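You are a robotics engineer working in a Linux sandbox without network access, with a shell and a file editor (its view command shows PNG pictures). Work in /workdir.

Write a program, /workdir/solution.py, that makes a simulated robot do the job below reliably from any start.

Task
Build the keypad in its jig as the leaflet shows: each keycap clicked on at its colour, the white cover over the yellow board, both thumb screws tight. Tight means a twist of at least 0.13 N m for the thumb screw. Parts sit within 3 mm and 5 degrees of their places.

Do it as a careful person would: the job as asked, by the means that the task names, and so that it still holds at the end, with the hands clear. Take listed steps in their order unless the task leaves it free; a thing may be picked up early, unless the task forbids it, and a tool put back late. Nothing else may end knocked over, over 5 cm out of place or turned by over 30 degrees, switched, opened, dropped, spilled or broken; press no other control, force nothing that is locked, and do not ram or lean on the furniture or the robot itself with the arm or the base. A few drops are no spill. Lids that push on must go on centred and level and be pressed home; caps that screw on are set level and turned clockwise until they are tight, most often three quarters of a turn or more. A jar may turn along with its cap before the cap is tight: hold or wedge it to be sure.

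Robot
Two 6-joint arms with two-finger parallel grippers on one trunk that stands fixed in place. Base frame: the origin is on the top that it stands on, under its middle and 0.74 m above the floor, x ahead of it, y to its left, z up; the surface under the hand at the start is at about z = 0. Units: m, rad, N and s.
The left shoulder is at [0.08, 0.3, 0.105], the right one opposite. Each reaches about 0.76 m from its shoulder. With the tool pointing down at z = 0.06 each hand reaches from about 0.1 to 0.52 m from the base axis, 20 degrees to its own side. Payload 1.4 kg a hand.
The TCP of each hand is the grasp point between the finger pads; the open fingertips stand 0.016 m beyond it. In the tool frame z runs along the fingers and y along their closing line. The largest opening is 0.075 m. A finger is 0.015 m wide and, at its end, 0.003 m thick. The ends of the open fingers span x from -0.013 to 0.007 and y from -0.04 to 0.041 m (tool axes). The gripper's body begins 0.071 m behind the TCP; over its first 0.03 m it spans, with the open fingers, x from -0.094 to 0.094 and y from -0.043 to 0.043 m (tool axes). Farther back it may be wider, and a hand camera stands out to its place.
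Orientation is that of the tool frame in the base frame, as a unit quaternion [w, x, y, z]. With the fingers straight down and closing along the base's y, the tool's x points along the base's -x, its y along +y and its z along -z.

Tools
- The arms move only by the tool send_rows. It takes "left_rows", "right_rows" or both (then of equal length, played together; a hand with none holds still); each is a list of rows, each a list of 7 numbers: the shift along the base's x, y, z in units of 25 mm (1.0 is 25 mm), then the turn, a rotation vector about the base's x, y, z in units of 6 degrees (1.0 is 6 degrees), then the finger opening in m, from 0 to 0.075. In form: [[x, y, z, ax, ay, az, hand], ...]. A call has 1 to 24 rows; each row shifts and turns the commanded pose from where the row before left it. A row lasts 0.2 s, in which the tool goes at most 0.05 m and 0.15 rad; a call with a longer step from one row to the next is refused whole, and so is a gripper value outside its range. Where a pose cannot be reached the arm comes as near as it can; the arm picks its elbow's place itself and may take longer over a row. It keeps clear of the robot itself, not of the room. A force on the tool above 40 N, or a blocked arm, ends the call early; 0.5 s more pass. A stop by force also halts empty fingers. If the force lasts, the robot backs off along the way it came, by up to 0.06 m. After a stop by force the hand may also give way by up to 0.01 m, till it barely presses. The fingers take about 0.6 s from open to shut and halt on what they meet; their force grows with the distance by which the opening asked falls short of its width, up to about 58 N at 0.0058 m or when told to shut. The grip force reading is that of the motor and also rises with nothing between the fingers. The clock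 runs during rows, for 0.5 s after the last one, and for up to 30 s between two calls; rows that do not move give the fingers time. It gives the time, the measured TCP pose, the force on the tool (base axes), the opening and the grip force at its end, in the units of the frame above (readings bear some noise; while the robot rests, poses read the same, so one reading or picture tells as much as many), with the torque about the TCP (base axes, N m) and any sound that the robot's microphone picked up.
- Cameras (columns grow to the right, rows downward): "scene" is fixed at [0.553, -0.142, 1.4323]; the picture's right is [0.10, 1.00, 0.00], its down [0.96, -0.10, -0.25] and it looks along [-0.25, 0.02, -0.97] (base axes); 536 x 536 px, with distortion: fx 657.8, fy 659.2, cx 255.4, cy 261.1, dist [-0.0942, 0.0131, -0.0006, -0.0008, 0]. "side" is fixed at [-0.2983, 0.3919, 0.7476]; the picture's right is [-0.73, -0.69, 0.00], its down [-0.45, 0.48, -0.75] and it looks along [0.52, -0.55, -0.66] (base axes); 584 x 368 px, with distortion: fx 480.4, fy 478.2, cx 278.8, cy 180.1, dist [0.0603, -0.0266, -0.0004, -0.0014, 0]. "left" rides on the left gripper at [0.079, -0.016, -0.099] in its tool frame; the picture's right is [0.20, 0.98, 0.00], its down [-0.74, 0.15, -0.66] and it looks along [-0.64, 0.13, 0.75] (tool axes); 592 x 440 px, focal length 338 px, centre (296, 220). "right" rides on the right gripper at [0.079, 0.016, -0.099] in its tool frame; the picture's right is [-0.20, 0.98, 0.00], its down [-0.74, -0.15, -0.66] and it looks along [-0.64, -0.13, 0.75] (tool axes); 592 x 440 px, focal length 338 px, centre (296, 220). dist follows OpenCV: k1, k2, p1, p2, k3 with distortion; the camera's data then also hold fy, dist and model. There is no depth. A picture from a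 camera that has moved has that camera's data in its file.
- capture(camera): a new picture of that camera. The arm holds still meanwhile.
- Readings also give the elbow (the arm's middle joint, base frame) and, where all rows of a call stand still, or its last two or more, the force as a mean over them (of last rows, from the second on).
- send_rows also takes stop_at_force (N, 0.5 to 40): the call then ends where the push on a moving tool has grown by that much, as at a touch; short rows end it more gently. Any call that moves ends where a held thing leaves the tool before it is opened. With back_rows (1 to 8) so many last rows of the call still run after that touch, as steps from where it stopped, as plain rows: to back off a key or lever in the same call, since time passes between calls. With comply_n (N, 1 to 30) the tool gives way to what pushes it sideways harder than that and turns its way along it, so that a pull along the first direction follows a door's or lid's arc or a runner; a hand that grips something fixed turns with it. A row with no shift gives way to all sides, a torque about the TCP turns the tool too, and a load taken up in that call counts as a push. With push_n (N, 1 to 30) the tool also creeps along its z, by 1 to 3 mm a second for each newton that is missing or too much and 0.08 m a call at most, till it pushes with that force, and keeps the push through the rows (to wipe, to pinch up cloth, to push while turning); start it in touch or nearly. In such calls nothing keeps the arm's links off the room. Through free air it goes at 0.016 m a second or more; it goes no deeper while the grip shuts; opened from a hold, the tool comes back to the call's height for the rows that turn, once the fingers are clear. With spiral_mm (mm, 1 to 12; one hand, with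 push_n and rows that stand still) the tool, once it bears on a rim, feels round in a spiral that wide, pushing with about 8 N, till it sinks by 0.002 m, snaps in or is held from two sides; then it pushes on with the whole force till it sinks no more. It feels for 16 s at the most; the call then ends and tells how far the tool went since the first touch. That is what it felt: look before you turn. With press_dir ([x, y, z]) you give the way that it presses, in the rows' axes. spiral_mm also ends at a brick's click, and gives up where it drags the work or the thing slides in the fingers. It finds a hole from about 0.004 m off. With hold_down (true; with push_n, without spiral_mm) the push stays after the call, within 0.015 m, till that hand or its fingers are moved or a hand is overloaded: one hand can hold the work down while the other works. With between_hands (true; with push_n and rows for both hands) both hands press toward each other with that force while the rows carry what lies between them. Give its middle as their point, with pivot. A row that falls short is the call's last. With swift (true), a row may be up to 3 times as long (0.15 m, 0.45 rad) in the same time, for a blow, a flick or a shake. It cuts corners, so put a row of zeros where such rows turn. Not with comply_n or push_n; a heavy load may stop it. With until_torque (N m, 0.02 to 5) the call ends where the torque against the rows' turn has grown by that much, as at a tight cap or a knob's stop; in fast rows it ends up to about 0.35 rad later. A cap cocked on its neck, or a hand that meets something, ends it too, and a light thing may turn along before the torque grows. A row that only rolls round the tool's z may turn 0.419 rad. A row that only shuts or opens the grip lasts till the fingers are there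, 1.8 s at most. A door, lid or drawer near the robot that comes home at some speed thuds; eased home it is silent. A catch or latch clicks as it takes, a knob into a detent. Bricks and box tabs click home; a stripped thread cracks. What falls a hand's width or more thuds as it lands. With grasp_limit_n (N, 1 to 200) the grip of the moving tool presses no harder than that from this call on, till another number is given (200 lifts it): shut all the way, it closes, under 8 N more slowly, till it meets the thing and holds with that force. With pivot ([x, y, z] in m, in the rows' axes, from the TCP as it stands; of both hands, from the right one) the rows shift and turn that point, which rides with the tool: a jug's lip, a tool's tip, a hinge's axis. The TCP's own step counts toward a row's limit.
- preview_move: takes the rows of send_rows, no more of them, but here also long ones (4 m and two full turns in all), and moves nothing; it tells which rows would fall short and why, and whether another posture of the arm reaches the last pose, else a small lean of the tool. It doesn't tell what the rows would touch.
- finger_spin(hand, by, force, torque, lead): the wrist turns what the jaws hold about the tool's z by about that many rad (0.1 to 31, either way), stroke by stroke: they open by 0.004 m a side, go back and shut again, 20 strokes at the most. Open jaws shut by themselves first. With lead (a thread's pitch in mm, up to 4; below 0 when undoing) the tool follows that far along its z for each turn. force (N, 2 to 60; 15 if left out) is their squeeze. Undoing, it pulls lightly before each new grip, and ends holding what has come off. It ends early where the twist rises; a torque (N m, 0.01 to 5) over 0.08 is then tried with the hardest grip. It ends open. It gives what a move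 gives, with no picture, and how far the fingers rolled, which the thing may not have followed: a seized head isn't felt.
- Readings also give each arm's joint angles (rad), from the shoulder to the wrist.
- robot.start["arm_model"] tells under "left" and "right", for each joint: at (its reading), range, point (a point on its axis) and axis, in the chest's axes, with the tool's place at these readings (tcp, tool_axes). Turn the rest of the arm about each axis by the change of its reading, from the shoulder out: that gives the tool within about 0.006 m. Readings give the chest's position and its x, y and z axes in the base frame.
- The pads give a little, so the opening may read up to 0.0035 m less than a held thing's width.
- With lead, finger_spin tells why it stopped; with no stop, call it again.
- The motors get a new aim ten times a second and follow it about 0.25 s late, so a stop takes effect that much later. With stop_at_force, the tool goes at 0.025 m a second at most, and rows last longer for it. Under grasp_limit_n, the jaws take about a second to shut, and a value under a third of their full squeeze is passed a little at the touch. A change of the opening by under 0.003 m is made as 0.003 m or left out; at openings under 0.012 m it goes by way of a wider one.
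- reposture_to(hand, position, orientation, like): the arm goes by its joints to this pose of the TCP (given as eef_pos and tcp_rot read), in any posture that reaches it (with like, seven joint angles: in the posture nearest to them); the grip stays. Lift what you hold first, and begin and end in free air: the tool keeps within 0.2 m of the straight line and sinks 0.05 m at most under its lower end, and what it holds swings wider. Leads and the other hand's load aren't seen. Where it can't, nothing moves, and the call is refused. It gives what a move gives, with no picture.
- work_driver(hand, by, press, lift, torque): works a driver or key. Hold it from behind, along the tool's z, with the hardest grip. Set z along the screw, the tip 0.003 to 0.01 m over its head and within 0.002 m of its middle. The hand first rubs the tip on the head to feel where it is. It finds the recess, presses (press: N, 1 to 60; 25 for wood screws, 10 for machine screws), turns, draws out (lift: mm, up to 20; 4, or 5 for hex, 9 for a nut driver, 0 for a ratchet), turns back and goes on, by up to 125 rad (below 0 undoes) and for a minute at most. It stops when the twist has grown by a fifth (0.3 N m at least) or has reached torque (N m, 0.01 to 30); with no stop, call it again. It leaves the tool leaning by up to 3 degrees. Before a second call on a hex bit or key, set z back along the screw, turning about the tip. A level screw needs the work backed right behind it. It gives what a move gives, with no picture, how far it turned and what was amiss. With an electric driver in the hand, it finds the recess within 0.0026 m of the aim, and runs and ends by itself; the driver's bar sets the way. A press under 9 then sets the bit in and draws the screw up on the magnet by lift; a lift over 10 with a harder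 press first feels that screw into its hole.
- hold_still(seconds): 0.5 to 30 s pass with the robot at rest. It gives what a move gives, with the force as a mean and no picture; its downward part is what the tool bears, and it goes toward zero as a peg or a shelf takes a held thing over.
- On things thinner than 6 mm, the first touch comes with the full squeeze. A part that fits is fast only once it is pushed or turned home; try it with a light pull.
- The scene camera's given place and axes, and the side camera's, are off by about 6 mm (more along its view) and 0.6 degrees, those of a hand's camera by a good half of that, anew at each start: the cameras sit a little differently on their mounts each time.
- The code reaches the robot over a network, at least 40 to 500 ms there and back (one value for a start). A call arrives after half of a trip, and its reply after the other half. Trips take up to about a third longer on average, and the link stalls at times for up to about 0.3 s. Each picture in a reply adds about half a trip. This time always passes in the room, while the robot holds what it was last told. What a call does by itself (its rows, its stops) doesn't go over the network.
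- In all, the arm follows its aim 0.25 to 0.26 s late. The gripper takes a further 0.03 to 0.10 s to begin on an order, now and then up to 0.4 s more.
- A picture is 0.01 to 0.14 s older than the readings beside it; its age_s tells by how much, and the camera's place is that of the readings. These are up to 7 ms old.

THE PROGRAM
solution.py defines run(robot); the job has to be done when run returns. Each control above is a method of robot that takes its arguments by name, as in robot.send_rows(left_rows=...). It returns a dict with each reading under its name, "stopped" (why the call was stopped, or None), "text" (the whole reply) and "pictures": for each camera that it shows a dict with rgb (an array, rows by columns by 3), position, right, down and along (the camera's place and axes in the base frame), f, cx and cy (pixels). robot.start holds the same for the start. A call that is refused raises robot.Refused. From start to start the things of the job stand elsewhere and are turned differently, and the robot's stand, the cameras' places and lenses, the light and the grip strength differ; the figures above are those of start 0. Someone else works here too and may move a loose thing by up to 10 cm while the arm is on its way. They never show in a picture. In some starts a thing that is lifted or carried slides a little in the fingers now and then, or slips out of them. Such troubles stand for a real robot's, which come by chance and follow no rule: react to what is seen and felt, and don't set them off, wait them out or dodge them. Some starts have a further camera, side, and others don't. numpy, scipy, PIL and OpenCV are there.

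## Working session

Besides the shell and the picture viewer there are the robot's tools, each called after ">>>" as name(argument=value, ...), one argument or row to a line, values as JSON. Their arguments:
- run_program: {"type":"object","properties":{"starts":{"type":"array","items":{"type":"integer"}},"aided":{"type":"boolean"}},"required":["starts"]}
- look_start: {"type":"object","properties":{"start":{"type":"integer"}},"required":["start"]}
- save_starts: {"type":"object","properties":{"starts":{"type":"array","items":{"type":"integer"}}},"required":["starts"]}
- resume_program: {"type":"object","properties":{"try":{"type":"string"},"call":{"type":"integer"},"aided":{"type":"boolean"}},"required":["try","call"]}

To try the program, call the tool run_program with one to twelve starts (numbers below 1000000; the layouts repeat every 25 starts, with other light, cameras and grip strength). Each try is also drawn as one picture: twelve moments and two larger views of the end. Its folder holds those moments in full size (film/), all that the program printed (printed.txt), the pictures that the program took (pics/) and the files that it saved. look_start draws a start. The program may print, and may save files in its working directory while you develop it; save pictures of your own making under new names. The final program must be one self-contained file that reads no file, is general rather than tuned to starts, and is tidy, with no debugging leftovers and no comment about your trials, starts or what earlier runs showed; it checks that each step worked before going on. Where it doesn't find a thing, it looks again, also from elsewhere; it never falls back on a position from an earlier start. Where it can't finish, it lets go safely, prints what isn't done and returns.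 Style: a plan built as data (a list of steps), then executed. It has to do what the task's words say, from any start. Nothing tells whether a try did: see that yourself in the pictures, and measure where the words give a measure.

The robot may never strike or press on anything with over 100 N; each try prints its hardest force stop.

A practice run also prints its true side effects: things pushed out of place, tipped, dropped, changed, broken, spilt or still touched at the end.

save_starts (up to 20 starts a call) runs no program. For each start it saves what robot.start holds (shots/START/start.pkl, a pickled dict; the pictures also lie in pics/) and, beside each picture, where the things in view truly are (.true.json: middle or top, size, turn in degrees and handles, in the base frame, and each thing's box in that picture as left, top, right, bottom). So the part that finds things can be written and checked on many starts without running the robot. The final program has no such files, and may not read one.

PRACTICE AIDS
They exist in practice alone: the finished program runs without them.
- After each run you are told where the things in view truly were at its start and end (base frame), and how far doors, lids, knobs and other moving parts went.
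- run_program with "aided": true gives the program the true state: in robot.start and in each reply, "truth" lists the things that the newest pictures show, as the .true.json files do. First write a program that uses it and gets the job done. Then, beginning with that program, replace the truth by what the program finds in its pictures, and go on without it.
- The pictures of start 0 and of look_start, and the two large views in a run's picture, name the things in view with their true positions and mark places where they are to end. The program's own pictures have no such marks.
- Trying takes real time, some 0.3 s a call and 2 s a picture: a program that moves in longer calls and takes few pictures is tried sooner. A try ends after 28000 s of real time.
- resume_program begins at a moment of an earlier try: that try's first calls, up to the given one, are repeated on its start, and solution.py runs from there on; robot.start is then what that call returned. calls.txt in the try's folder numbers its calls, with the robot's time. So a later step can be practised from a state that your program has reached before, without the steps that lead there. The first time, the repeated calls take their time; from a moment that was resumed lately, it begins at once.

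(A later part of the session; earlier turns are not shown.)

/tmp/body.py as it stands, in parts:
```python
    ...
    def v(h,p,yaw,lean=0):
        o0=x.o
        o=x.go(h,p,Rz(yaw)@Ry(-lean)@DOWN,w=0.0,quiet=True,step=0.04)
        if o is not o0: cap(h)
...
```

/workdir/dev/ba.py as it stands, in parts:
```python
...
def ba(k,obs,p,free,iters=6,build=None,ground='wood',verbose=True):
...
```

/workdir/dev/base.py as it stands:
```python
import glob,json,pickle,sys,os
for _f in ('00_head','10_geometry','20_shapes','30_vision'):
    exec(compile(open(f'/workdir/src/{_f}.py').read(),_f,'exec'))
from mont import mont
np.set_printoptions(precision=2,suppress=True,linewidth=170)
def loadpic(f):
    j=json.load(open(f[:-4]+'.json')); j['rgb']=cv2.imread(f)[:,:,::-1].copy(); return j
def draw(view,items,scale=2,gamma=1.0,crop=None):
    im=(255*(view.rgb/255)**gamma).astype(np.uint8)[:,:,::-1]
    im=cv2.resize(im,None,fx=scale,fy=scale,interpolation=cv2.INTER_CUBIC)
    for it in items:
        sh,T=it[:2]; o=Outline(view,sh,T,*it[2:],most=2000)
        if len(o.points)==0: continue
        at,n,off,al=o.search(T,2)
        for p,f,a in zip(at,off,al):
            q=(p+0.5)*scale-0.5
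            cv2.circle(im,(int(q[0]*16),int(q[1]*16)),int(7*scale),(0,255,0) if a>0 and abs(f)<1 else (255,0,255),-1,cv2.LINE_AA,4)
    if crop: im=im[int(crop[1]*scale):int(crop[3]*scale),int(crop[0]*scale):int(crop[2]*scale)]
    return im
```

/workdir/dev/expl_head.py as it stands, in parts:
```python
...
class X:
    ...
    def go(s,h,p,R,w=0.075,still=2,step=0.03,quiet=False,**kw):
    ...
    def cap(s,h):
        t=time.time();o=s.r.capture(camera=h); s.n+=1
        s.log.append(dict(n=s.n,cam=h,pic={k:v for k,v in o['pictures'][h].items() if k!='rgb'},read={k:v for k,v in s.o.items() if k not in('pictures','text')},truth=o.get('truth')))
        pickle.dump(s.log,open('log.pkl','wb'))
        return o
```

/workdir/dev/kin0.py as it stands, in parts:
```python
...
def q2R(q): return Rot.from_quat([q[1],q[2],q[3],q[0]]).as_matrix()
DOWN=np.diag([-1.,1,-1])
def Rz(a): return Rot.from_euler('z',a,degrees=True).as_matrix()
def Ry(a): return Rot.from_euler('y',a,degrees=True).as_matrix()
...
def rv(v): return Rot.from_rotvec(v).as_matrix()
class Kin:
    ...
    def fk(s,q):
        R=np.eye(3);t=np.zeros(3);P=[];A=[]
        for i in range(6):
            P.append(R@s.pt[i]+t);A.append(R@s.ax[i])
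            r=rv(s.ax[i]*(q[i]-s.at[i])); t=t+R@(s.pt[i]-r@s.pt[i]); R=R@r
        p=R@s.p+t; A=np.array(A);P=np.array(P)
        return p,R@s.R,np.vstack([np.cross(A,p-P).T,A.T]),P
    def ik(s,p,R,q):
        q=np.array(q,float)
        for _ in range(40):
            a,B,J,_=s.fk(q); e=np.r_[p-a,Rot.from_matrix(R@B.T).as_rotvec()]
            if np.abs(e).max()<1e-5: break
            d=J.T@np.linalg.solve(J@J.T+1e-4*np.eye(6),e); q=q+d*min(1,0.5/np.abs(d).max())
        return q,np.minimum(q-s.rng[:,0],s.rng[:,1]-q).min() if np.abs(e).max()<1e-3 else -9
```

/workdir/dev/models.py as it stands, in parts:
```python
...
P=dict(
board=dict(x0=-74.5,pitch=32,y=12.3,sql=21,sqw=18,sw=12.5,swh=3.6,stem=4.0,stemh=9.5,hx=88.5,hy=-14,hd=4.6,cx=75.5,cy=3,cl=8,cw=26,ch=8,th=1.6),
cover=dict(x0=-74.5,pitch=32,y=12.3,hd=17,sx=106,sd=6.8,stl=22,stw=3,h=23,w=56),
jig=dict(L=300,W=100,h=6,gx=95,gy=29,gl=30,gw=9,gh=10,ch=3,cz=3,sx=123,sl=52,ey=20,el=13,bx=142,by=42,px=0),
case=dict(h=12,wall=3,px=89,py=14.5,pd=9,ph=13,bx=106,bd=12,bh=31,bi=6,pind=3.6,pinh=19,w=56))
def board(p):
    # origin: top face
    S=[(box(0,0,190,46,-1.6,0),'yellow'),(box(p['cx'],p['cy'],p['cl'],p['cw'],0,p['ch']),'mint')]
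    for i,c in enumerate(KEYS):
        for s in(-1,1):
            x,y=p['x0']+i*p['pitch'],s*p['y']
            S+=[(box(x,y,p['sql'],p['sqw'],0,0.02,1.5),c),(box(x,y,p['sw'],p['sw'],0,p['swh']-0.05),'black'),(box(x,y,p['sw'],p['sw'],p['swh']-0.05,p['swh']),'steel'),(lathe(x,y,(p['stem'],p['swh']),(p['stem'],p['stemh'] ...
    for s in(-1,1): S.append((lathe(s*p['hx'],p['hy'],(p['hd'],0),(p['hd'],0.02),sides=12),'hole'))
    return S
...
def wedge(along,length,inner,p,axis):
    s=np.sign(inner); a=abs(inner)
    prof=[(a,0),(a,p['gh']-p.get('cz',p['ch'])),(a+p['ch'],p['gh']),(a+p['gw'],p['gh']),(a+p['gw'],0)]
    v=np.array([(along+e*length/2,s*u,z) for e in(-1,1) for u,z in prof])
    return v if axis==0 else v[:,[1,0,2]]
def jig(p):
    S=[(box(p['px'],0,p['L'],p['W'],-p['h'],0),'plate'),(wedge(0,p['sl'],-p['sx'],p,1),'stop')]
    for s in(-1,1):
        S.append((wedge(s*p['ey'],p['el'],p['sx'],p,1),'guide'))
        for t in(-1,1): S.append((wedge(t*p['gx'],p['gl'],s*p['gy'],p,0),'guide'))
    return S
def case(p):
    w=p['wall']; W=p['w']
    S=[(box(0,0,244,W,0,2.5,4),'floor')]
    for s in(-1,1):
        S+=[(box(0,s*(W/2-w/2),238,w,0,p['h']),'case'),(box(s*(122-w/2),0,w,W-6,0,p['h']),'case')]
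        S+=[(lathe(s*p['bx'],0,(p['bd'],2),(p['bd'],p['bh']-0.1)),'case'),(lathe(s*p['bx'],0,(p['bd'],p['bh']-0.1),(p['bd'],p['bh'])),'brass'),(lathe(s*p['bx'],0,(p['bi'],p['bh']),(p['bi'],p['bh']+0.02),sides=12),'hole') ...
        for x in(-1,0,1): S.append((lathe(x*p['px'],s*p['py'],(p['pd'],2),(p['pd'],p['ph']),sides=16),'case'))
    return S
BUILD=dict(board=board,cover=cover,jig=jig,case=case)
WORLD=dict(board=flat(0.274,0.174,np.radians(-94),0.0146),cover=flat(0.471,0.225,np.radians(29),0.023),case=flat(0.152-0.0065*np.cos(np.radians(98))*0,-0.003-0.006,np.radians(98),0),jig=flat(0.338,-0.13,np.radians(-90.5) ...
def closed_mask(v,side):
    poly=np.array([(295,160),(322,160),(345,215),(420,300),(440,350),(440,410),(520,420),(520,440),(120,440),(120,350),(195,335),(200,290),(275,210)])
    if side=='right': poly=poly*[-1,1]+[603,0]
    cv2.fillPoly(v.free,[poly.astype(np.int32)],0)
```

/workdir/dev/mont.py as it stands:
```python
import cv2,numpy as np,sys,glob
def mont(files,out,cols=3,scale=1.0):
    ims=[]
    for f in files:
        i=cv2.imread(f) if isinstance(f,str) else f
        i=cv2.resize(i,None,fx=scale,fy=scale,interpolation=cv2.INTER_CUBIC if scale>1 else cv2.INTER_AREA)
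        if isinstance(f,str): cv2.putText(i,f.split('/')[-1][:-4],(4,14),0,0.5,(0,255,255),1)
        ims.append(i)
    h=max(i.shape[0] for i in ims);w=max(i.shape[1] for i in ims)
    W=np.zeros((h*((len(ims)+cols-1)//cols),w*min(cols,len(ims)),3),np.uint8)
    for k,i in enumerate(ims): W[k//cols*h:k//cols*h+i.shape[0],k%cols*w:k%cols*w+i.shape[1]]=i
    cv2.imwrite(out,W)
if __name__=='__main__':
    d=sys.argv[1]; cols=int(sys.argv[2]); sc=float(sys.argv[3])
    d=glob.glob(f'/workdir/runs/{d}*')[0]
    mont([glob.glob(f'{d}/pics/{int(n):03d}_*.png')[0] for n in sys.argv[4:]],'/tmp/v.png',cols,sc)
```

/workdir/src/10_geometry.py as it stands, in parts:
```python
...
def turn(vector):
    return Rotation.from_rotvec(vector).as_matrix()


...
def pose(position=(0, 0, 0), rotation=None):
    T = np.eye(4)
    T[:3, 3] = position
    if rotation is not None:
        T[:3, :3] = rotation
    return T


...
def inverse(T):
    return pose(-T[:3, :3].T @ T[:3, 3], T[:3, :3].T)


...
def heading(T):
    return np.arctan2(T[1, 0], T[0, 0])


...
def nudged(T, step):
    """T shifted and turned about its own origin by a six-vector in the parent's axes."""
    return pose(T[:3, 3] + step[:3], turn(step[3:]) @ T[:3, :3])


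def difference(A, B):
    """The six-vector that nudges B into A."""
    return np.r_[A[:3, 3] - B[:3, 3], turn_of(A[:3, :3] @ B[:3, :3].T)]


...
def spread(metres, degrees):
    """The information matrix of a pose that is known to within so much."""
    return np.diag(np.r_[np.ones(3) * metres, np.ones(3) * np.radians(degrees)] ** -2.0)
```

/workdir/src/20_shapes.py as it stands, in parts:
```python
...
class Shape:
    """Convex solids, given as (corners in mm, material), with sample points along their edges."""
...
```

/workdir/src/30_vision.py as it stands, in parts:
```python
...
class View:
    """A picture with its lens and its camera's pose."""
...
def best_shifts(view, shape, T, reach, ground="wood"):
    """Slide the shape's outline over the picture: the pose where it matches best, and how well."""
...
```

View /tmp/v.png

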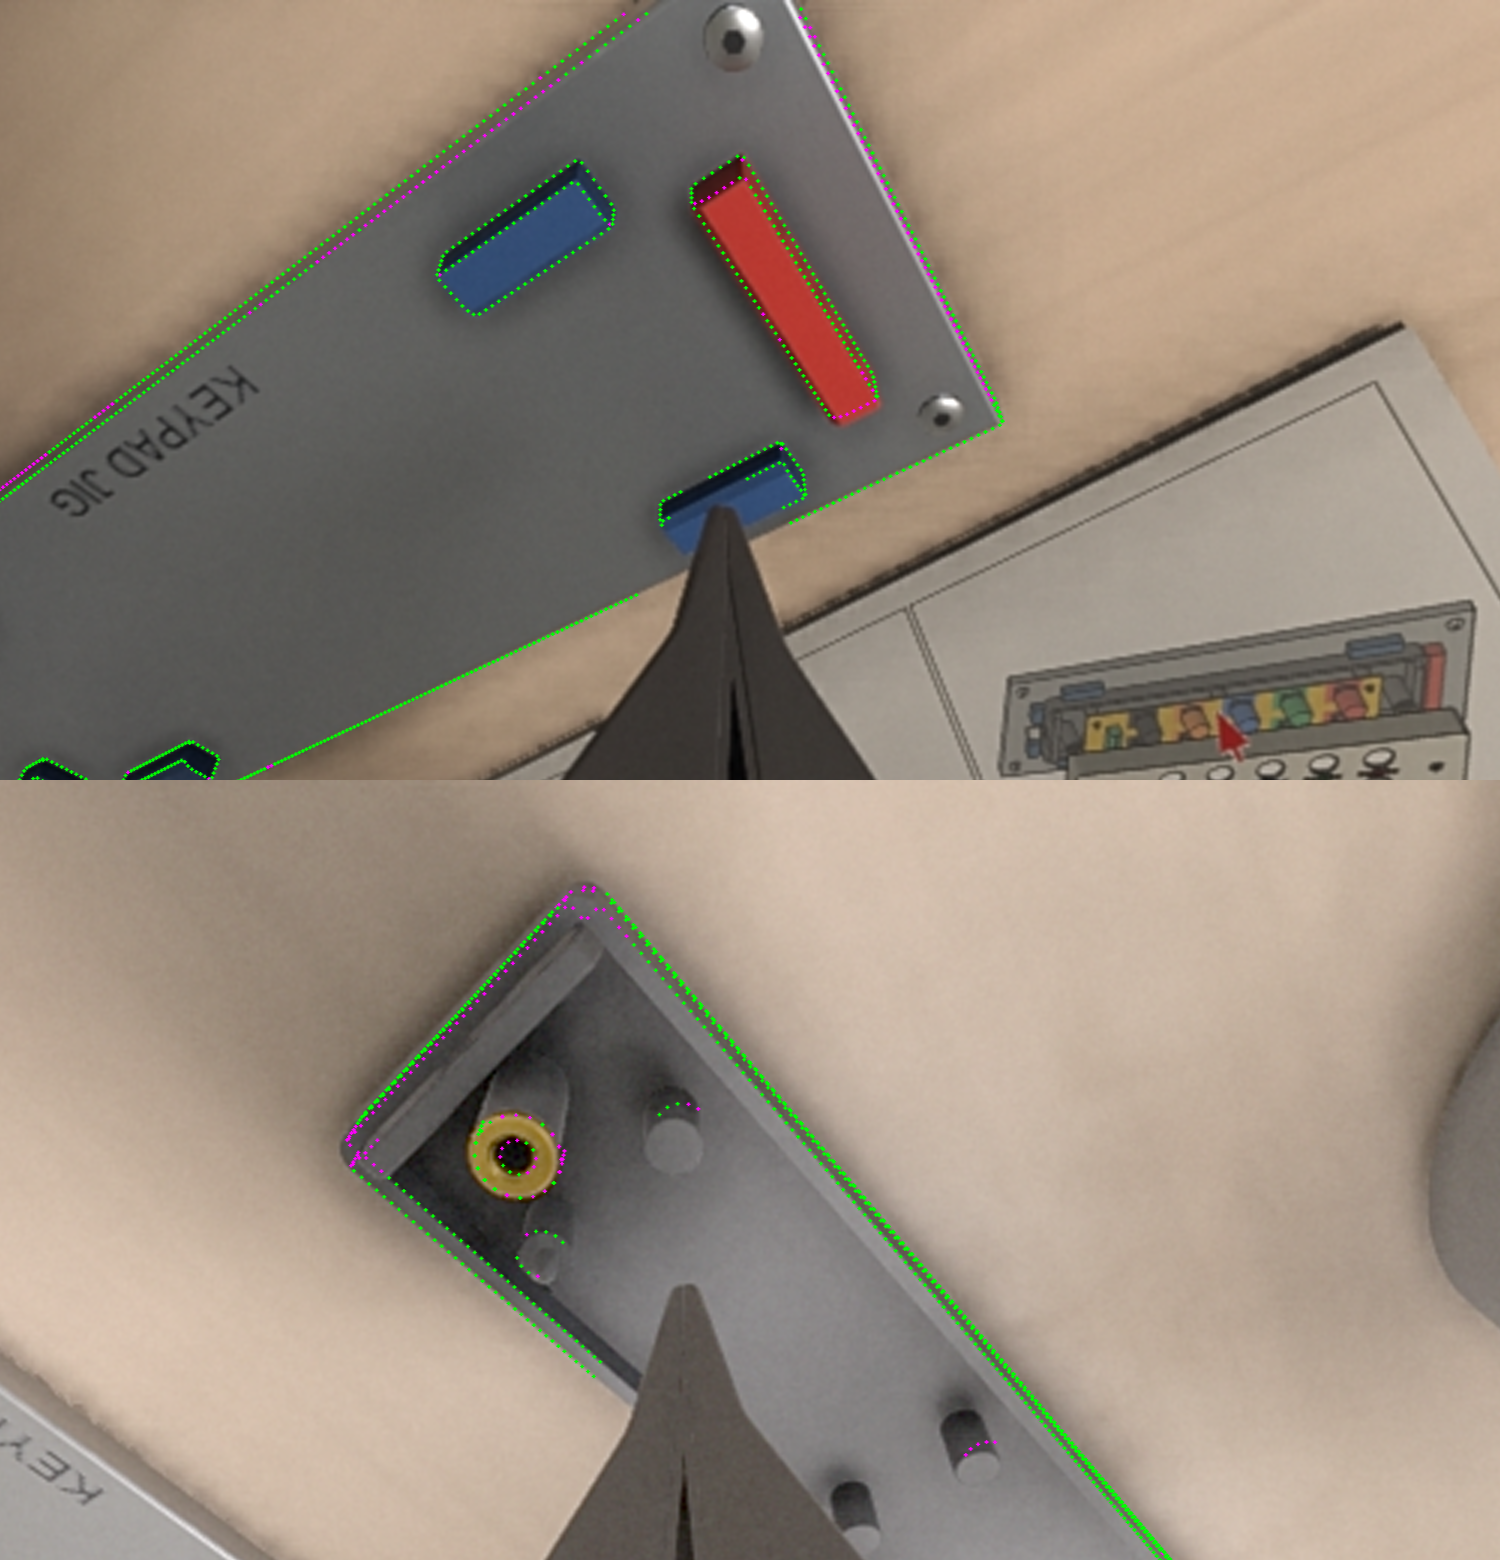

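```bash
cd /workdir && python3 - <<'E'
import re
s=open('dev/models.py').read()
a=s.index('P=dict(');b=s.index('def board(p)')
s=s[:a]+'''P=dict(
board=dict(x0=-74,pitch=32,y=12.5,sql=21.2,sqw=18,sw=11.9,swh=3.8,stem=4.0,stemh=8.8,hx=88,hy=-14.1,hd=4.0,cx=76,cy=2.9,cl=8.8,cw=26,ch=9.8,th=1.6),
cover=dict(x0=-74,pitch=32,y=12.5,hd=16.7,sx=106,sd=6.7,stl=21.8,stw=3,h=23,w=56),
jig=dict(L=300,W=99.6,h=8,gx=95.2,gy=28.9,gl=29.8,gw=9.8,gh=8,sh=10,ch=2.6,cz=2,sx=123,sl=49.8,ey=18,el=13.8,px=0),
case=dict(h=12,wall=3,px=88,py=14.5,pd=8.6,ph=14,bx=106,bd=12,bh=30.5,bi=5.2,w=56,lx=117.3,lt=3,lw=46,lh=16,gd=10,gz=7))
'''+s[b:]
s=s.replace("wedge(0,p['sl'],-p['sx'],p,1)","wedge(0,p['sl'],-p['sx'],dict(p,gh=p['sh']),1)")
s=s.replace("        for x in(-1,0,1): S.append((lathe","        S.append((box(s*p['lx'],0,p['lt'],p['lw'],2,p['lh']),'case'))\n        for x in(-1,0,1): S.append((lathe")
s=s.replace("np.radians(-90.5),0.006","np.radians(-90.5),0.008")
open('dev/models.py','w').write(s)
E
python3 dev/ba.py jig case | cut -c1-330
cat > /tmp/t2.py <<'E'
import sys; sys.path.insert(0,'/workdir/dev')
from models import *
from kin0 import Kin,q2R
from scipy.optimize import least_squares
SH={k:Shape(BUILD[k](P[k])) for k in P}
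st=pickle.load(open('shots/0/start.pkl','rb')); K={h:Kin(st,h) for h in('left','right')}
log=pickle.load(open('runs/006_start0/log.pkl','rb')); files=sorted(glob.glob('runs/006*/pics/*.png'))[4:]
L=dict(zip(files,log)); res=pickle.load(open('/tmp/res.pkl','rb')); obs=[]
for f,k,T,s in res:
    h=L[f]['cam']; v=View(loadpic(f)); closed_mask(v,h); r=fit(v,SH[k],T,spread(0.02,5))
    if r.score<0.55 or r.count<200: continue
    rd=L[f]['read']; q=np.array(rd[h+'_joint angles'])[[0,1,3,4,5,6]]; Tr=pose(rd[h+'_eef_pos'],q2R(rd[h+'_tcp_rot']))
    obs.append(dict(f=f,k=k,h=h,T=r.T,I=r.information,q=q,Tr=Tr,Tc=v.T))
pickle.dump(obs,open('/tmp/obs.pkl','wb'))
for h in K:
    d=np.array([difference(pose(*K[h].fk(o['q'])[:2]),o['Tr']) for o in obs if o['h']==h]); print(h,'FK-read mm',(d[:,:3]*1e3).mean(0),(d[:,:3]*1e3).std(0),np.degrees(d[:,3:]).std(0))
    M=[inverse(o['Tr'])@o['Tc'] for o in obs if o['h']==h]; d=np.array([difference(m,M[0]) for m in M]); print('mount',M[0][:3,3]*1e3,(d[:,:3]*1e3).std(0),np.degrees(d[:,3:]).std(0))
E
python3 /tmp/t2.py
cat > /tmp/t3.py <<'E'
import sys; sys.path.insert(0,'/workdir/dev')
from models import *
from kin0 import Kin,q2R
from scipy.optimize import least_squares
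st=pickle.load(open('shots/0/start.pkl','rb')); K={h:Kin(st,h) for h in('left','right')}
obs=pickle.load(open('/tmp/obs.pkl','rb')); names=list(WORLD)
def grav(h,q):
    p,R,J,Pt=K[h].fk(q); A=J[3:].T
    ms=[((Pt[1]+Pt[2])/2,1.4,1),((Pt[2]+Pt[3])/2,1.0,2),(Pt[4],0.45,3),(Pt[5],0.4,4),(p-R[:,2]*0.09+R[:,0]*0.01,0.7,5)]
    return np.array([sum(np.cross(c-Pt[j],[0,0,-9.8*m])@A[j] for c,m,l in ms if l>=j) for j in range(6)])
for o in obs:
    o['g']=grav(o['h'],o['q']); o['F0']=inverse(pose(*K[o['h']].fk(o['q'])[:2]))
    o['W']=np.linalg.cholesky(np.linalg.inv(np.linalg.inv(o['I'])+np.linalg.inv(spread(0.0005,0.15)))).T
def run(mode):
    def unpack(x): return {n:nudged(WORLD[n],np.r_[x[3*i:3*i+2],0,0,0,x[3*i+2]]) for i,n in enumerate(names)},{h:x[12+24*i:36+24*i] for i,h in enumerate(K)}
    def cam(o,a):
        dq=a[:6]+(a[12:18]*o['g'] if 'c' in mode else 0)
        T=pose(*K[o['h']].fk(o['q']+dq)[:2])@o['F0']@o['Tc']@nudged(np.eye(4),a[6:12])
        return pose(a[18:21],turn(a[21:24]))@T if 'b' in mode else T
    def f(x):
        W,A=unpack(x)
        r=[o['W']@difference(o['T'],inverse(cam(o,A[o['h']]))@W[o['k']]) for o in obs]
        pr=np.r_[[0.0005,0.0005,0.006]*2,[0.02,0.02,0.05,0.002,0.002,0.006],np.tile(np.r_[[0.04]*6,[0.003]*3,[0.006]*3,[0.01]*6,[0.003]*3,[0.005]*3],2)]
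        return np.r_[np.concatenate(r),x/pr]
    s=least_squares(f,np.zeros(60),loss='soft_l1',x_scale=0.01,max_nfev=12); W,A=unpack(s.x)
    print(mode,'cost',s.cost)
    for h in K: print(h,'off',np.degrees(A[h][:6]),'mount',A[h][6:9]*1e3,np.degrees(A[h][9:12]),'\n   comp deg/Nm',np.degrees(A[h][12:18]),'base',A[h][18:21]*1e3,np.degrees(A[h][21:]))
    D=np.array([difference(cam(o,A[o['h']])@o['T'],W[o['k']]) for o in obs]); print('rms',np.sqrt((D[:,:3]**2).mean(0))*1e3,np.degrees(np.sqrt((D[:,3:]**2).mean(0))))
    return W,A,cam
run('');run('b');W,A,cam=run('c')
print({k:(W[k][:3,3]*1e3,np.degrees(heading(W[k]))) for k in W})
prev={}
for o in obs:
    C=W[o['k']]@inverse(o['T']); Cm=cam(o,A[o['h']]); p,R,J,_=K[o['h']].fk(o['q']); d=difference(C@inverse(Cm)@o['Tr'],o['Tr'])
    print(o['f'][-13:-4],o['k'][:3],'tcp',(d[:3]*1e3).round(1),np.degrees(d[3:]).round(1),'dq',np.degrees(np.linalg.solve(J,d)).round(1),'q',o['q'])
E
python3 /tmp/t3.py
```

```text
jig {'L': 300, 'W': 99.32, 'h': 7.84, 'gx': 95.28, 'gy': 28.8, 'gl': 29.77, 'gw': 9.82, 'gh': 7.79, 'sh': 9.6, 'ch': 2.05, 'cz': 1.84, 'sx': 123.0, 'sl': 49.78, 'ey': 18.09, 'el': 13.77, 'px': 0} score 0.869 sd {'W': 0.09, 'h': 0.15, 'gx': 0.06, 'gy': 0.04, 'gl': 0.07, 'gw': 0.04, 'gh': 0.07, 'sh': 0.1, 'ch': 0.52, 'cz': 0.09, '
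case {'h': 11.49, 'wall': 3.15, 'px': 88.38, 'py': 15.2, 'pd': 9.14, 'ph': 15.39, 'bx': 105.91, 'bd': 12.31, 'bh': 29.95, 'bi': 5.13, 'w': 56, 'lx': 116.46, 'lt': 4.32, 'lw': 47.6, 'lh': 17.11, 'gd': 10.0, 'gz': 7.0} score 0.799 sd {'h': 0.1, 'wall': 0.03, 'px': 0.13, 'py': 0.1, 'pd': 0.15, 'ph': 0.23, 'bx': 0.07, 'bd': 0.08, 'b
left FK-read mm [0.11 0.09 0.09] [0.28 0.28 0.27] [0.08 0.06 0.05]
mount [  78.98  -16.53 -100.05] [0.27 0.28 0.14] [0.09 0.09 0.06]
right FK-read mm [ 0.   -0.08  0.04] [0.24 0.27 0.26] [0.08 0.07 0.06]
mount [ 79.71  15.97 -99.11] [0.31 0.35 0.16] [0.08 0.06 0.06]
 cost 287.30681209809126
left off [ 2.31 -0.41  1.46 -3.92  2.05  0.58] mount [-3.02  3.43 -1.21] [-0.03 -0.16 -0.06] 
   comp deg/Nm [ 0. -0.  0.  0.  0.  0.] base [ 0. -0.  0.] [ 0. -0. -0.]
right off [-1.82  0.88  1.05  0.02 -1.54  0.84] mount [-0.86  4.08 -2.48] [-0.17  0.27  0.33] 
   comp deg/Nm [0. 0. 0. 0. 0. 0.] base [0. 0. 0.] [0. 0. 0.]
rms [1.58 0.9  2.69] [0.86 0.75 0.23]
b cost 125.51889658533304
left off [ 0.55  0.9  -1.13 -2.23  1.36  0.07] mount [-3.81 -1.04  4.2 ] [ 0.03 -0.01 -0.  ] 
   comp deg/Nm [ 0. -0. -0.  0.  0. -0.] base [-12.1   -0.3   -1.94] [-0.06 -1.   -0.05]
right off [-0.3   0.57  0.61  0.57 -2.23  0.59] mount [-1.28 -0.04  2.73] [-0.2   0.13  0.78] 
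   comp deg/Nm [-0.  0. -0.  0.  0. -0.] base [ 7.01 -5.55 -1.72] [-0.8  -0.83 -0.07]
rms [1.24 0.8  1.72] [0.7  0.52 0.23]
c cost 292.95151537489573
left off [ 2.42 -2.37  0.63 -3.84  2.07  1.08] mount [-2.41  2.42  0.99] [ 0.05 -0.31  0.12] 
   comp deg/Nm [-0.    0.13  0.3   0.3  -0.2  -0.01] base [ 0. -0.  0.] [ 0.  0. -0.]
right off [-1.28  1.56 -2.51 -0.51 -1.48  1.16] mount [-1.66  5.46 -4.81] [-0.32  0.27  0.48] 
   comp deg/Nm [ 0.   -0.06  0.79  0.03  0.21  0.  ] base [0. 0. 0.] [0. 0. 0.]
rms [1.69 1.41 2.7 ] [0.84 0.68 0.22]
{'board': (array([277.82, 173.74,  14.6 ]), np.float64(-95.03449279624341)), 'cover': (array([475.98, 216.1 ,  23.  ]), np.float64(27.94845312913512)), 'case': (array([154.73,  -6.19,   0.  ]), np.float64(96.8980052581471)), 'jig': (array([ 332.58, -133.22,    8.  ]), np.float64(-91.35572776470185))}
/003_left boa tcp [0.1 1.3 0.8] [-0.4 -0.4 -0.1] dq [-0.3 -0.6  0.4 -0.3 -0.1 -0.4] q [0.47 0.06 1.91 1.19 1.56 0.46]
/006_left boa tcp [1.1 2.  1. ] [-0.3 -0.1 -0.1] dq [-0.6 -0.2 -0.1  0.  -0.2 -0.7] q [0.32 0.05 2.05 1.04 1.57 0.66]
/008_left boa tcp [0.3 1.2 0.1] [-0.5 -0.7  0.1] dq [-0.2 -0.9  0.9 -0.8  0.  -0.1] q [0.61 0.2  1.89 1.05 1.57 0.1 ]
/011_left boa tcp [ 0.1 -0.   0.3] [-0.3  0.   0.1] dq [-0.2 -0.2  0.  -0.1 -0.3 -0.1] q [ 0.68  0.1   1.94  1.1   1.56 -0.71]
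/013_left boa tcp [-0.4 -0.7  2.1] [ 0.2 -0.2 -0. ] dq [ 0.4 -0.2 -0.3  0.4  0.3  0.4] q [ 0.53 -0.06  2.14  1.07  1.57 -1.21]
/015_left boa tcp [-1.2 -1.1  0.2] [ 0.3 -0.6  0.1] dq [ 0.7 -0.2  0.2 -0.3  0.7  0.8] q [ 0.83  0.1   1.98  1.06  1.56 -1.1 ]
/015_left cas tcp [2.1 0.7 2.5] [-0.1 -0.6  0. ] dq [-0.2 -0.3 -0.2  0.1  0.4 -0.2] q [ 0.83  0.1   1.98  1.06  1.56 -1.1 ]
/019_left boa tcp [1.3 1.8 2.2] [-0.4 -0.2 -0.2] dq [-0.7 -0.1 -0.4  0.2 -0.4 -0.9] q [ 0.27 -0.09  2.01  1.22  1.57  1.14]
/023_left cov tcp [-0.5  1.1  0.9] [-0.4 -0.5  0.2] dq [-0.2 -0.9  1.1 -0.8 -0.2 -0.1] q [ 0.27  0.67  1.03  1.45  1.57 -0.6 ]
/025_left cov tcp [-0.1 -0.7  0. ] [-0.4 -0.4  0. ] dq [-0.  -0.5  0.6 -0.6 -0.2  0. ] q [ 0.34  0.59  1.32  1.25  1.57 -0.7 ]
/027_left cov tcp [-0.7  1.2  1.4] [-0.6 -0.7  0. ] dq [-0.3 -1.2  1.6 -1.2 -0.5 -0.3] q [ 0.2   0.74  1.06  1.34  1.57 -0.84]
/030_left cov tcp [-1.   0.5  0.2] [-0.6 -0.6 -0.3] dq [-0.2 -1.2  1.9 -1.3 -0.5 -0.5] q [0.15 0.73 0.97 1.45 1.57 0.49]
/032_left cov tcp [0.8 1.7 0.4] [-0.4 -0.5  0. ] dq [-0.4 -0.4  0.5 -0.6 -0.3 -0.4] q [0.2  0.54 1.4  1.22 1.57 0.71]
/034_left cov tcp [0.5 0.9 1.8] [-1.  -0.6 -0.3] dq [-0.5 -0.6  0.7 -0.8 -1.  -0.8] q [0.09 0.54 1.31 1.28 1.57 1.48]
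/038_left cas tcp [-0.6 -2.5 -2.1] [ 0.3  0.  -0.1] dq [ 0.4  0.7 -0.3 -0.1  0.1  0.2] q [1.11 0.19 1.55 1.4  1.57 0.93]
/040_left boa tcp [-3.5 -4.7  0.8] [ 0.5 -0.1 -0.1] dq [ 1.5  0.8 -1.   0.6  0.4  1.3] q [ 1.02 -0.02  2.07  1.1   1.57  1.02]
/040_left cas tcp [ 0.7 -2.3 -0. ] [ 0.5  0.5 -0.1] dq [ 0.1  1.1 -1.   0.5 -0.1 -0.1] q [ 1.02 -0.02  2.07  1.1   1.57  1.02]
/043_left cas tcp [ 0.9 -1.5 -2.2] [0.4 0.2 0.2] dq [-0.1  0.9 -0.6  0.2 -0.   0.2] q [1.16 0.29 1.7  1.15 1.57 0.82]
/045_left cas tcp [ 2.6 -0.7 -3.6] [0.6 0.4 0.5] dq [-0.4  1.1 -0.9  0.4 -0.2  0.1] q [1.22 0.63 1.21 1.3  1.57 0.7 ]
/050_left jig tcp [-1.9 -1.  -5.3] [ 0.2 -0.9 -0. ] dq [ 0.6  0.2  1.  -1.1  0.9  0.6] q [ 1.34  0.66  1.16  1.31  1.57 -0.23]
/055_left cas tcp [-3.4 -2.9 -3.8] [ 0.2 -0.9  0.4] dq [ 1.1  0.7  0.1 -0.8  0.9  1.5] q [ 1.41  0.21  1.69  1.24  1.57 -1.2 ]
/059_left jig tcp [-1.2 -1.1 -0.6] [ 0.  -0.9 -0.1] dq [ 0.5 -0.7  1.2 -1.1  0.7  0.3] q [0.83 0.63 1.11 1.32 1.57 0.06]
/061_left jig tcp [ 0.9  0.4 -1.2] [ 0.1 -0.9  0.3] dq [ 0.2 -0.4  0.9 -1.   0.8  0.5] q [ 0.91  0.68  1.2   1.27  1.57 -0.65]
/064_left jig tcp [-2.6 -1.   1.1] [ 0.2 -1.1 -0.1] dq [ 0.7 -1.1  1.8 -1.2  1.2  0.3] q [0.89 0.75 0.78 1.33 1.57 0.01]
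/066_left jig tcp [ 0.8  0.5 -1.5] [-0.  -0.6 -0.1] dq [ 0.1 -0.4  0.9 -1.   0.4 -0. ] q [0.76 0.67 1.23 1.26 1.58 0.76]
071_right jig tcp [-3.6 -1.9  2. ] [ 0.3 -0.7  0.2] dq [ 0.1 -1.6  1.6 -0.7  0.1 -0.1] q [0.53 0.32 1.35 1.46 1.56 0.53]
074_right jig tcp [ 0.  -1.9  1.5] [ 0.6 -0.9  0.2] dq [-0.4 -1.1  0.9 -0.8 -0.3 -0.6] q [0.3  0.26 1.83 1.06 1.57 0.31]
076_right jig tcp [ 0.1 -1.4  0.6] [ 0.1 -0.8 -0.1] dq [-0.1 -0.8  0.8 -0.7  0.2 -0. ] q [ 0.44  0.23  1.87  1.04  1.57 -0.6 ]
078_right jig tcp [-1.2 -1.2  0.9] [ 0.3 -0.6 -0. ] dq [-0.  -1.   1.  -0.7  0.1  0. ] q [ 0.58  0.23  1.59  1.32  1.57 -0.81]
083_right jig tcp [ 0.  -1.6 -0.5] [-0.2 -0.2  0.3] dq [-0.  -0.3  0.6 -0.3  0.3 -0.3] q [0.74 0.61 1.29 1.24 1.57 0.38]
086_right jig tcp [ 0.2 -2.  -0.5] [0.  0.  0.1] dq [-0.2 -0.3  0.6 -0.2 -0.  -0.3] q [ 0.9   0.46  1.44  1.24  1.57 -1.36]
086_right cas tcp [ 4.6 -4.7  7.2] [ 0.7 -1.6 -0.6] dq [-0.6 -1.7  1.  -0.8  0.9  0. ] q [ 0.9   0.46  1.44  1.24  1.57 -1.36]
090_right cas tcp [ 1.2  0.7 -1.7] [-0.3  0.5  0.2] dq [-0.3  0.7 -0.4  0.2 -0.3 -0.5] q [1.11 0.18 1.61 1.34 1.57 0.75]
092_right jig tcp [-1.9 -2.4 -1.5] [-0.8 -0.1  0.1] dq [0.4 0.1 0.4 0.2 0.4 0.3] q [ 1.16  0.08  1.97  1.1   1.57 -0.06]
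092_right cas tcp [ 1.9  0.1 -2.6] [-0.5  0.5 -0. ] dq [-0.5  1.  -0.3  0.1 -0.2 -0.5] q [ 1.16  0.08  1.97  1.1   1.57 -0.06]
095_right boa tcp [-1.1  0.3 -5.1] [-1.4 -1.  -0.4] dq [ 0.6  1.3 -0.7  0.5  1.3  1. ] q [ 1.35  0.57  1.31  1.26  1.57 -0.21]
097_right cas tcp [-2.7  4.4 -6.2] [-4.2 -1.4  0.4] dq [ 2.4  4.6 -2.3  1.4  2.4  2.1] q [ 1.32 -0.03  2.08  1.1   1.57 -1.12]
```

```bash
cd /workdir
cat > /tmp/body.py <<'E'
def run(robot):
    x=X(robot); cap=x.cap; rec=[]
    rng=np.random.default_rng(1)
    def g(h,p,R,**k):
        o=x.go(h,p,R,w=0.0,quiet=True,step=0.04,**k); rec.append((h,np.array(p),R,{k:v for k,v in o.items() if k not in('pictures','text','truth')})); pickle.dump(rec,open('rec.pkl','wb'))
    L='left'
    p0=np.array([0.275,0.175,0.075]); R0=Rz(-10)@DOWN
    g(L,[0.33,0.25,0.13],DOWN)
    for d in np.r_[np.eye(3),-np.eye(3)]:
        g(L,p0+d*0.02,R0,still=0); g(L,p0,R0); cap(L)
    for d in np.r_[np.eye(3),-np.eye(3)]:
        g(L,p0,rv(d*0.1)@R0,still=0); g(L,p0,R0); cap(L)
    p=p0.copy()
    for i in range(30):
        s=[0.001,0.002,0.004][i%3]
        p=p0+(p-p0)*0.8+rng.normal(size=3)*s
        g(L,p,rv(rng.normal(size=3)*s*2)@R0,still=[0,1,2][(i//3)%3])
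        if i%3==0: cap(L)
    # the other hand looks at the fingers
    g(L,[0.25,0.05,0.12],Rz(0)@DOWN)
    x.go('right',[0.25,-0.25,0.13],Rz(30)@DOWN,w=0.075,quiet=True)
    x.go('right',[0.25,-0.08,0.13],Rz(90)@Ry(-15)@DOWN,w=0.075,quiet=True); cap('right')
    x.go(L,[0.25,0.05,0.10],Rz(-90)@DOWN,w=0.015,quiet=True); cap('right')
    x.go(L,[0.25,0.2,0.14],DOWN,w=0.075,quiet=True)
    x.go('right',[0.25,-0.3,0.14],DOWN,w=0.075,quiet=True)
    for h,p in (('left',[0.3,0.5,0.06]),('right',[0.3,-0.62,0.06])):
        x.go(h,np.array(p)+[0,0,0.06],DOWN,quiet=True)
        for w in (0.075,0.05,0.025,0.0):
            x.go(h,p,DOWN,w=w,still=4,quiet=True); cap(h)
E
cat dev/kin0.py dev/expl_head.py /tmp/body.py > solution.py
```

```text
(no output)
```

>>> run_program(
  starts=[0],
)

```text
start 0: the program ran to its end; ended at 102 s after 103 calls; force stops 0; side effects: none; picture: runs/007_start0/film.png
truly, at the start (base frame, m): grey keypad case middle [0.152, -0.003, 0.016], turned 98.0 degrees; yellow keypad board middle [0.274, 0.174, 0.019], turned -94.0 degrees; white keypad cover middle [0.471, 0.225, 0.011], turned 29.0 degrees; red keycap middle [0.161, -0.446, 0.008], turned -144.0 degrees; red keycap middle [0.241, -0.195, 0.008], turned -109.0 degrees; green keycap middle [0.301, -0.306, 0.008], turned -171.0 degrees; green keycap middle [0.229, -0.357, 0.008], turned -108.0 degrees; blue keycap middle [0.228, -0.473, 0.008], turned 93.0 degrees; blue keycap middle [0.336, -0.391, 0.008], turned -92.0 degrees; orange keycap middle [0.237, -0.293, 0.008], turned 78.0 degrees; orange keycap middle [0.275, -0.534, 0.008], turned 47.0 degrees; black keycap middle [0.239, -0.396, 0.008], turned 169.0 degrees; black keycap middle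 [0.201, -0.437, 0.008], turned 121.0 degrees; thumb screw middle [0.412, -0.399, 0.017], turned -105.0 degrees; thumb screw middle [0.401, -0.441, 0.017], turned -105.0 degrees; board rest middle [0.274, 0.174, 0.007], turned -94.0 degrees
truly, at the end (base frame, m): grey keypad case middle [0.152, -0.003, 0.016], turned 98.0 degrees; yellow keypad board middle [0.274, 0.174, 0.019], turned -94.0 degrees; white keypad cover middle [0.471, 0.225, 0.011], turned 29.0 degrees; red keycap middle [0.161, -0.446, 0.008], turned -144.0 degrees; red keycap middle [0.241, -0.195, 0.008], turned -109.0 degrees; green keycap middle [0.301, -0.306, 0.008], turned -171.0 degrees; green keycap middle [0.229, -0.357, 0.008], turned -108.0 degrees; blue keycap middle [0.228, -0.473, 0.008], turned 93.0 degrees; blue keycap middle [0.336, -0.391, 0.008], turned -92.0 degrees; orange keycap middle [0.237, -0.293, 0.008], turned 78.0 degrees; orange keycap middle [0.275, -0.534, 0.008], turned 47.0 degrees; black keycap middle [0.239, -0.396, 0.008], turned 169.0 degrees; black keycap middle [0.201, -0.437, 0.008], turned 121.0 degrees; thumb screw middle [0.412, -0.399, 0.017], turned -105.0 degrees; thumb screw middle [0.401, -0.441, 0.017], turned -105.0 degrees; screw block middle [0.407, -0.42, 0.007], turned -105.0 degrees
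```

```bash
cd /workdir; cat > /tmp/t4.py <<'E'
import sys; sys.path.insert(0,'/workdir/dev')
from models import *
from kin0 import Kin,q2R
sh=Shape(board(P['board']))
st=pickle.load(open('shots/0/start.pkl','rb')); K=Kin(st,'left')
log=pickle.load(open('runs/007_start0/log.pkl','rb')); files=sorted(glob.glob('runs/007*/pics/*.png'))[4:]
D=[]
for f,l in list(zip(files,log))[:22]:
    v=View(loadpic(f)); closed_mask(v,'left'); T,s=best_shifts(v,sh,inverse(v.T)@WORLD['board'],50); r=fit(v,sh,T,spread(0.02,5),reaches=(10,8,6,4,3,2,2)); r=fit(v,sh,r.T,spread(0.02,5))
    rd=l['read']; Tr=pose(rd['left_eef_pos'],q2R(rd['left_tcp_rot'])); C=WORLD['board']@inverse(r.T)
    D.append(difference(C@inverse(v.T)@Tr,Tr))
D=np.array(D); D-=D.mean(0); print(np.c_[D[:,:3]*1e3,np.degrees(D[:,3:])])
rec=pickle.load(open('runs/007_start0/rec.pkl','rb')); prev=None
for h,p,R,o in rec[:55]:
    q=np.array(o['left_joint angles'])[[0,1,3,4,5,6]]; qc,_=K.ik(p,R,q); qr,_=K.ik(np.array(o['left_eef_pos']),q2R(o['left_tcp_rot']),q)
    if prev is not None and (len(prev)>24 or len(prev)%2==0 and len(prev)<9): print('dcmd',((qc-prev[-1][0])*1e3).round().astype(int),'moved',((qr-prev[-1][1])*1e3).round().astype(int),'lag',((qc-qr)*1e3).round().astype(int))
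    prev=(prev or [])+[(qc,qr)]
mont(files[22:24],'/tmp/v.png',2,1.5)
E
python3 /tmp/t4.py
```

```text
[[ 0.26  0.37 -0.02 -0.04  0.06  0.08]
 [-0.07  0.55 -0.02 -0.04 -0.05  0.11]
 [ 0.33  0.41  0.27 -0.04  0.05  0.13]
 [-0.7  -0.46  0.13 -0.12 -0.13 -0.13]
 [-0.06 -0.33  0.01 -0.11 -0.    0.02]
 [-0.31 -0.5  -0.17 -0.05  0.16 -0.09]
 [ 0.01  0.26 -0.02  0.1   0.03 -0.01]
 [ 0.13  0.28 -0.27 -0.04  0.13  0.12]
 [ 0.32  0.67  0.29 -0.03 -0.05  0.24]
 [ 0.03  0.3   0.25 -0.12  0.08  0.12]
 [-0.19 -0.42  0.46  0.09 -0.12 -0.04]
 [-0.36 -0.67  0.24 -0.02 -0.1  -0.19]
 [-0.15 -0.32 -0.19  0.08 -0.   -0.21]
 [-0.17 -0.26 -0.11  0.09 -0.07 -0.08]
 [ 0.12 -0.31 -0.11 -0.01 -0.01  0.04]
 [ 0.47  0.29 -0.11 -0.02  0.01  0.07]
 [ 0.32  0.69 -0.08  0.02  0.    0.14]
 [-0.24 -0.37  0.39  0.02 -0.09 -0.08]
 [ 0.02 -0.44  0.16  0.07 -0.06 -0.14]
 [ 0.32  0.38 -0.24  0.09  0.08  0.01]
 [-0.54 -0.47 -0.22  0.08  0.1  -0.17]
 [ 0.47  0.34 -0.63  0.01 -0.02  0.05]]
dcmd [ 30 -67  75  -9   0  30] moved [ 31 -54  75 -31   1  35] lag [-5 -8  6 -3  7  1]
dcmd [ 63  32 -35   3   0  63] moved [ 57  21 -25   0  -1  35] lag [-2  3 -5  1  7  4]
dcmd [  0  13  66 -79   0   0] moved [  1   9  57 -49   0   1] lag [-2 -1  4 -7  8  1]
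dcmd [-34  66 -70   4   0 -34] moved [-30  61 -66   3   1 -14] lag [ -1   2  -3  -1   7 -10]
dcmd [-5  0 -1  2 -3 -4] moved [-2 -2  4 -2  0  0] lag [-6  0  0  2 -8  2]
dcmd [ 1 -6  4  3  4  2] moved [-3 -2  1  1  0  1] lag [-2 -4  2  3 -3  3]
dcmd [10 -4 13 -7  3  6] moved [ 9 -7 14 -2  0  7] lag [-2 -1  1 -2 -1  1]
dcmd [-3  0  0  0 -6  2] moved [-4  1 -1  1 -3  0] lag [ 0 -3  2 -2 -4  3]
dcmd [ 20 -10  12  -3   0  19] moved [17 -8 10 -1  2 15] lag [ 2 -5  3 -4 -6  7]
dcmd [  2  52 -51  11  14   6] moved [  3  43 -44   4   3   7] lag [ 1  3 -3  3  5  6]
dcmd [ -3 -16  13 -12 -10 -10] moved [ -3 -10  10  -5  -2  -1] lag [ 1 -3  0 -4 -3 -3]
dcmd [ 1  2 -2  3 -1  1] moved [0 0 0 0 0 0] lag [ 2 -1 -1 -2 -4 -2]
dcmd [-24  -1  -5   8  -9 -26] moved [-18   3  -5   2  -2 -22] lag [ -3  -5  -1   4 -11  -6]
dcmd [ 6 -3 -1  0 10  9] moved [ 2 -2 -1  1 -1  0] lag [ 1 -6 -1  3 -1  4]
dcmd [-6 -1 10 -8 -5 -7] moved [-4 -2  8  1  0  2] lag [-1 -4  2 -6 -6 -5]
dcmd [-10  11  15 -15   2 -11] moved [-15  -2  23 -19  -1  -9] lag [ 4  9 -6 -2 -3 -7]
dcmd [  3 -16   9  -2   4   3] moved [ 5 -4  3 -3  1 -3] lag [ 3 -3  0 -2  0 -1]
dcmd [ 6 -7 -4  6  2  4] moved [ 9 -8 -2  0  2  1] lag [ 0 -3 -2  4  0  3]
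dcmd [-17  16  -8   1  -5  -9] moved [-15  12  -8   2  -2  -1] lag [-2  2 -2  3 -3 -4]
dcmd [ 2 -1 -3  2  0 -6] moved [ 1  0 -4  0  1  1] lag [  0   1  -1   5  -5 -11]
dcmd [  4  -5  13 -11   4  12] moved [ 1 -1 11 -2 -1  2] lag [ 2 -3  1 -5  0  0]
dcmd [ -1 -15  -9  21   3 -16] moved [  1 -17  -1   8   2 -11] lag [ 1 -1 -8  8  2 -5]
dcmd [-4 11 -8  2 -5 10] moved [ -4   8 -11   5  -1   2] lag [ 1  2 -5  5 -3  2]
dcmd [ 5 -2  7 -7  3  6] moved [ 2  0  2  2 -1 -2] lag [ 3  0  1 -4  2  9]
dcmd [  9  60 -25 -12  -8  -2] moved [ 11  55 -16 -11   0   3] lag [ 0  5 -8 -5 -6  4]
dcmd [  1 -34  29 -16   4  11] moved [ -1 -29  21 -14   0  11] lag [ 2  0 -1 -7 -2  3]
dcmd [ -1 -11   5   4  -2  -5] moved [  1 -11   5  -1  -1  -1] lag [ 1  0  0 -3 -2 -1]
dcmd [21 14 -5 -2 13 24] moved [20 10  0 -2  3 12] lag [ 1  5 -5 -2  7 10]
dcmd [ -7  -7   0   3 -10  -9] moved [-6 -2  0  1 -2  2] lag [ 0  0 -6  0 -1 -1]
dcmd [-4  0  1 -5 -3  5] moved [-4 -1  0  0 -2  0] lag [-1  0 -5 -4 -2  3]
dcmd [  4  -5  35 -20  -1  -4] moved [  4  -5  33 -21   0  -2] lag [-1  1 -3 -4 -2  1]
dcmd [-1 -9 -7 13  3  1] moved [-1 -3 -7  2  1  1] lag [-1 -5 -3  7 -1  2]
dcmd [ 1 -9  0  5  1  1] moved [ 2 -8 -3 11  0  0] lag [-1 -6  0  1  0  3]
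dcmd [-10 -27  31  -4 -11   0] moved [ -8 -30  29  -1  -1  -2] lag [ -3  -3   3  -2 -10   5]
```

View /tmp/v.png

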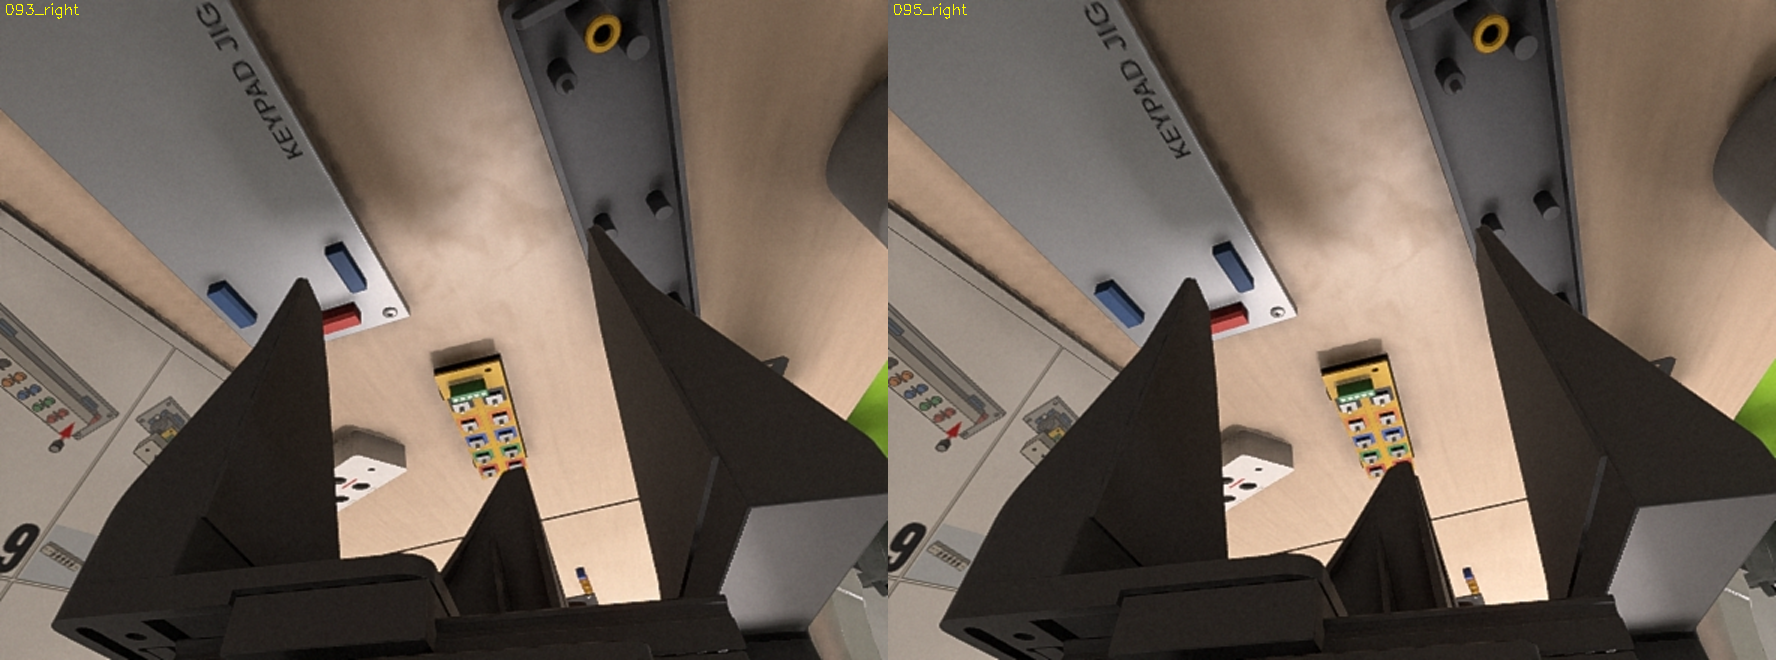

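```bash
cd /workdir; ls runs/007*/pics/*.png | tail -8 | xargs -n1 basename | tr '\n' ' '; python3 - <<'E'
import sys; sys.path.insert(0,'/workdir/dev')
from base import *
f=sorted(glob.glob('runs/007*/pics/*.png'))[-8:]
ims=[]
for k in (0,2,4,6):
    im=cv2.imread(f[k])[120:]; im=(255*(im/255.)**0.55).astype(np.uint8); im=cv2.resize(im,None,fx=1.5,fy=1.5,interpolation=cv2.INTER_CUBIC); ims.append(im)
mont(ims,'/tmp/v.png',2,1)
E
```

```text
102_left.png 104_left.png 107_left.png 109_left.png 113_right.png 115_right.png 118_right.png 120_right.png 
```

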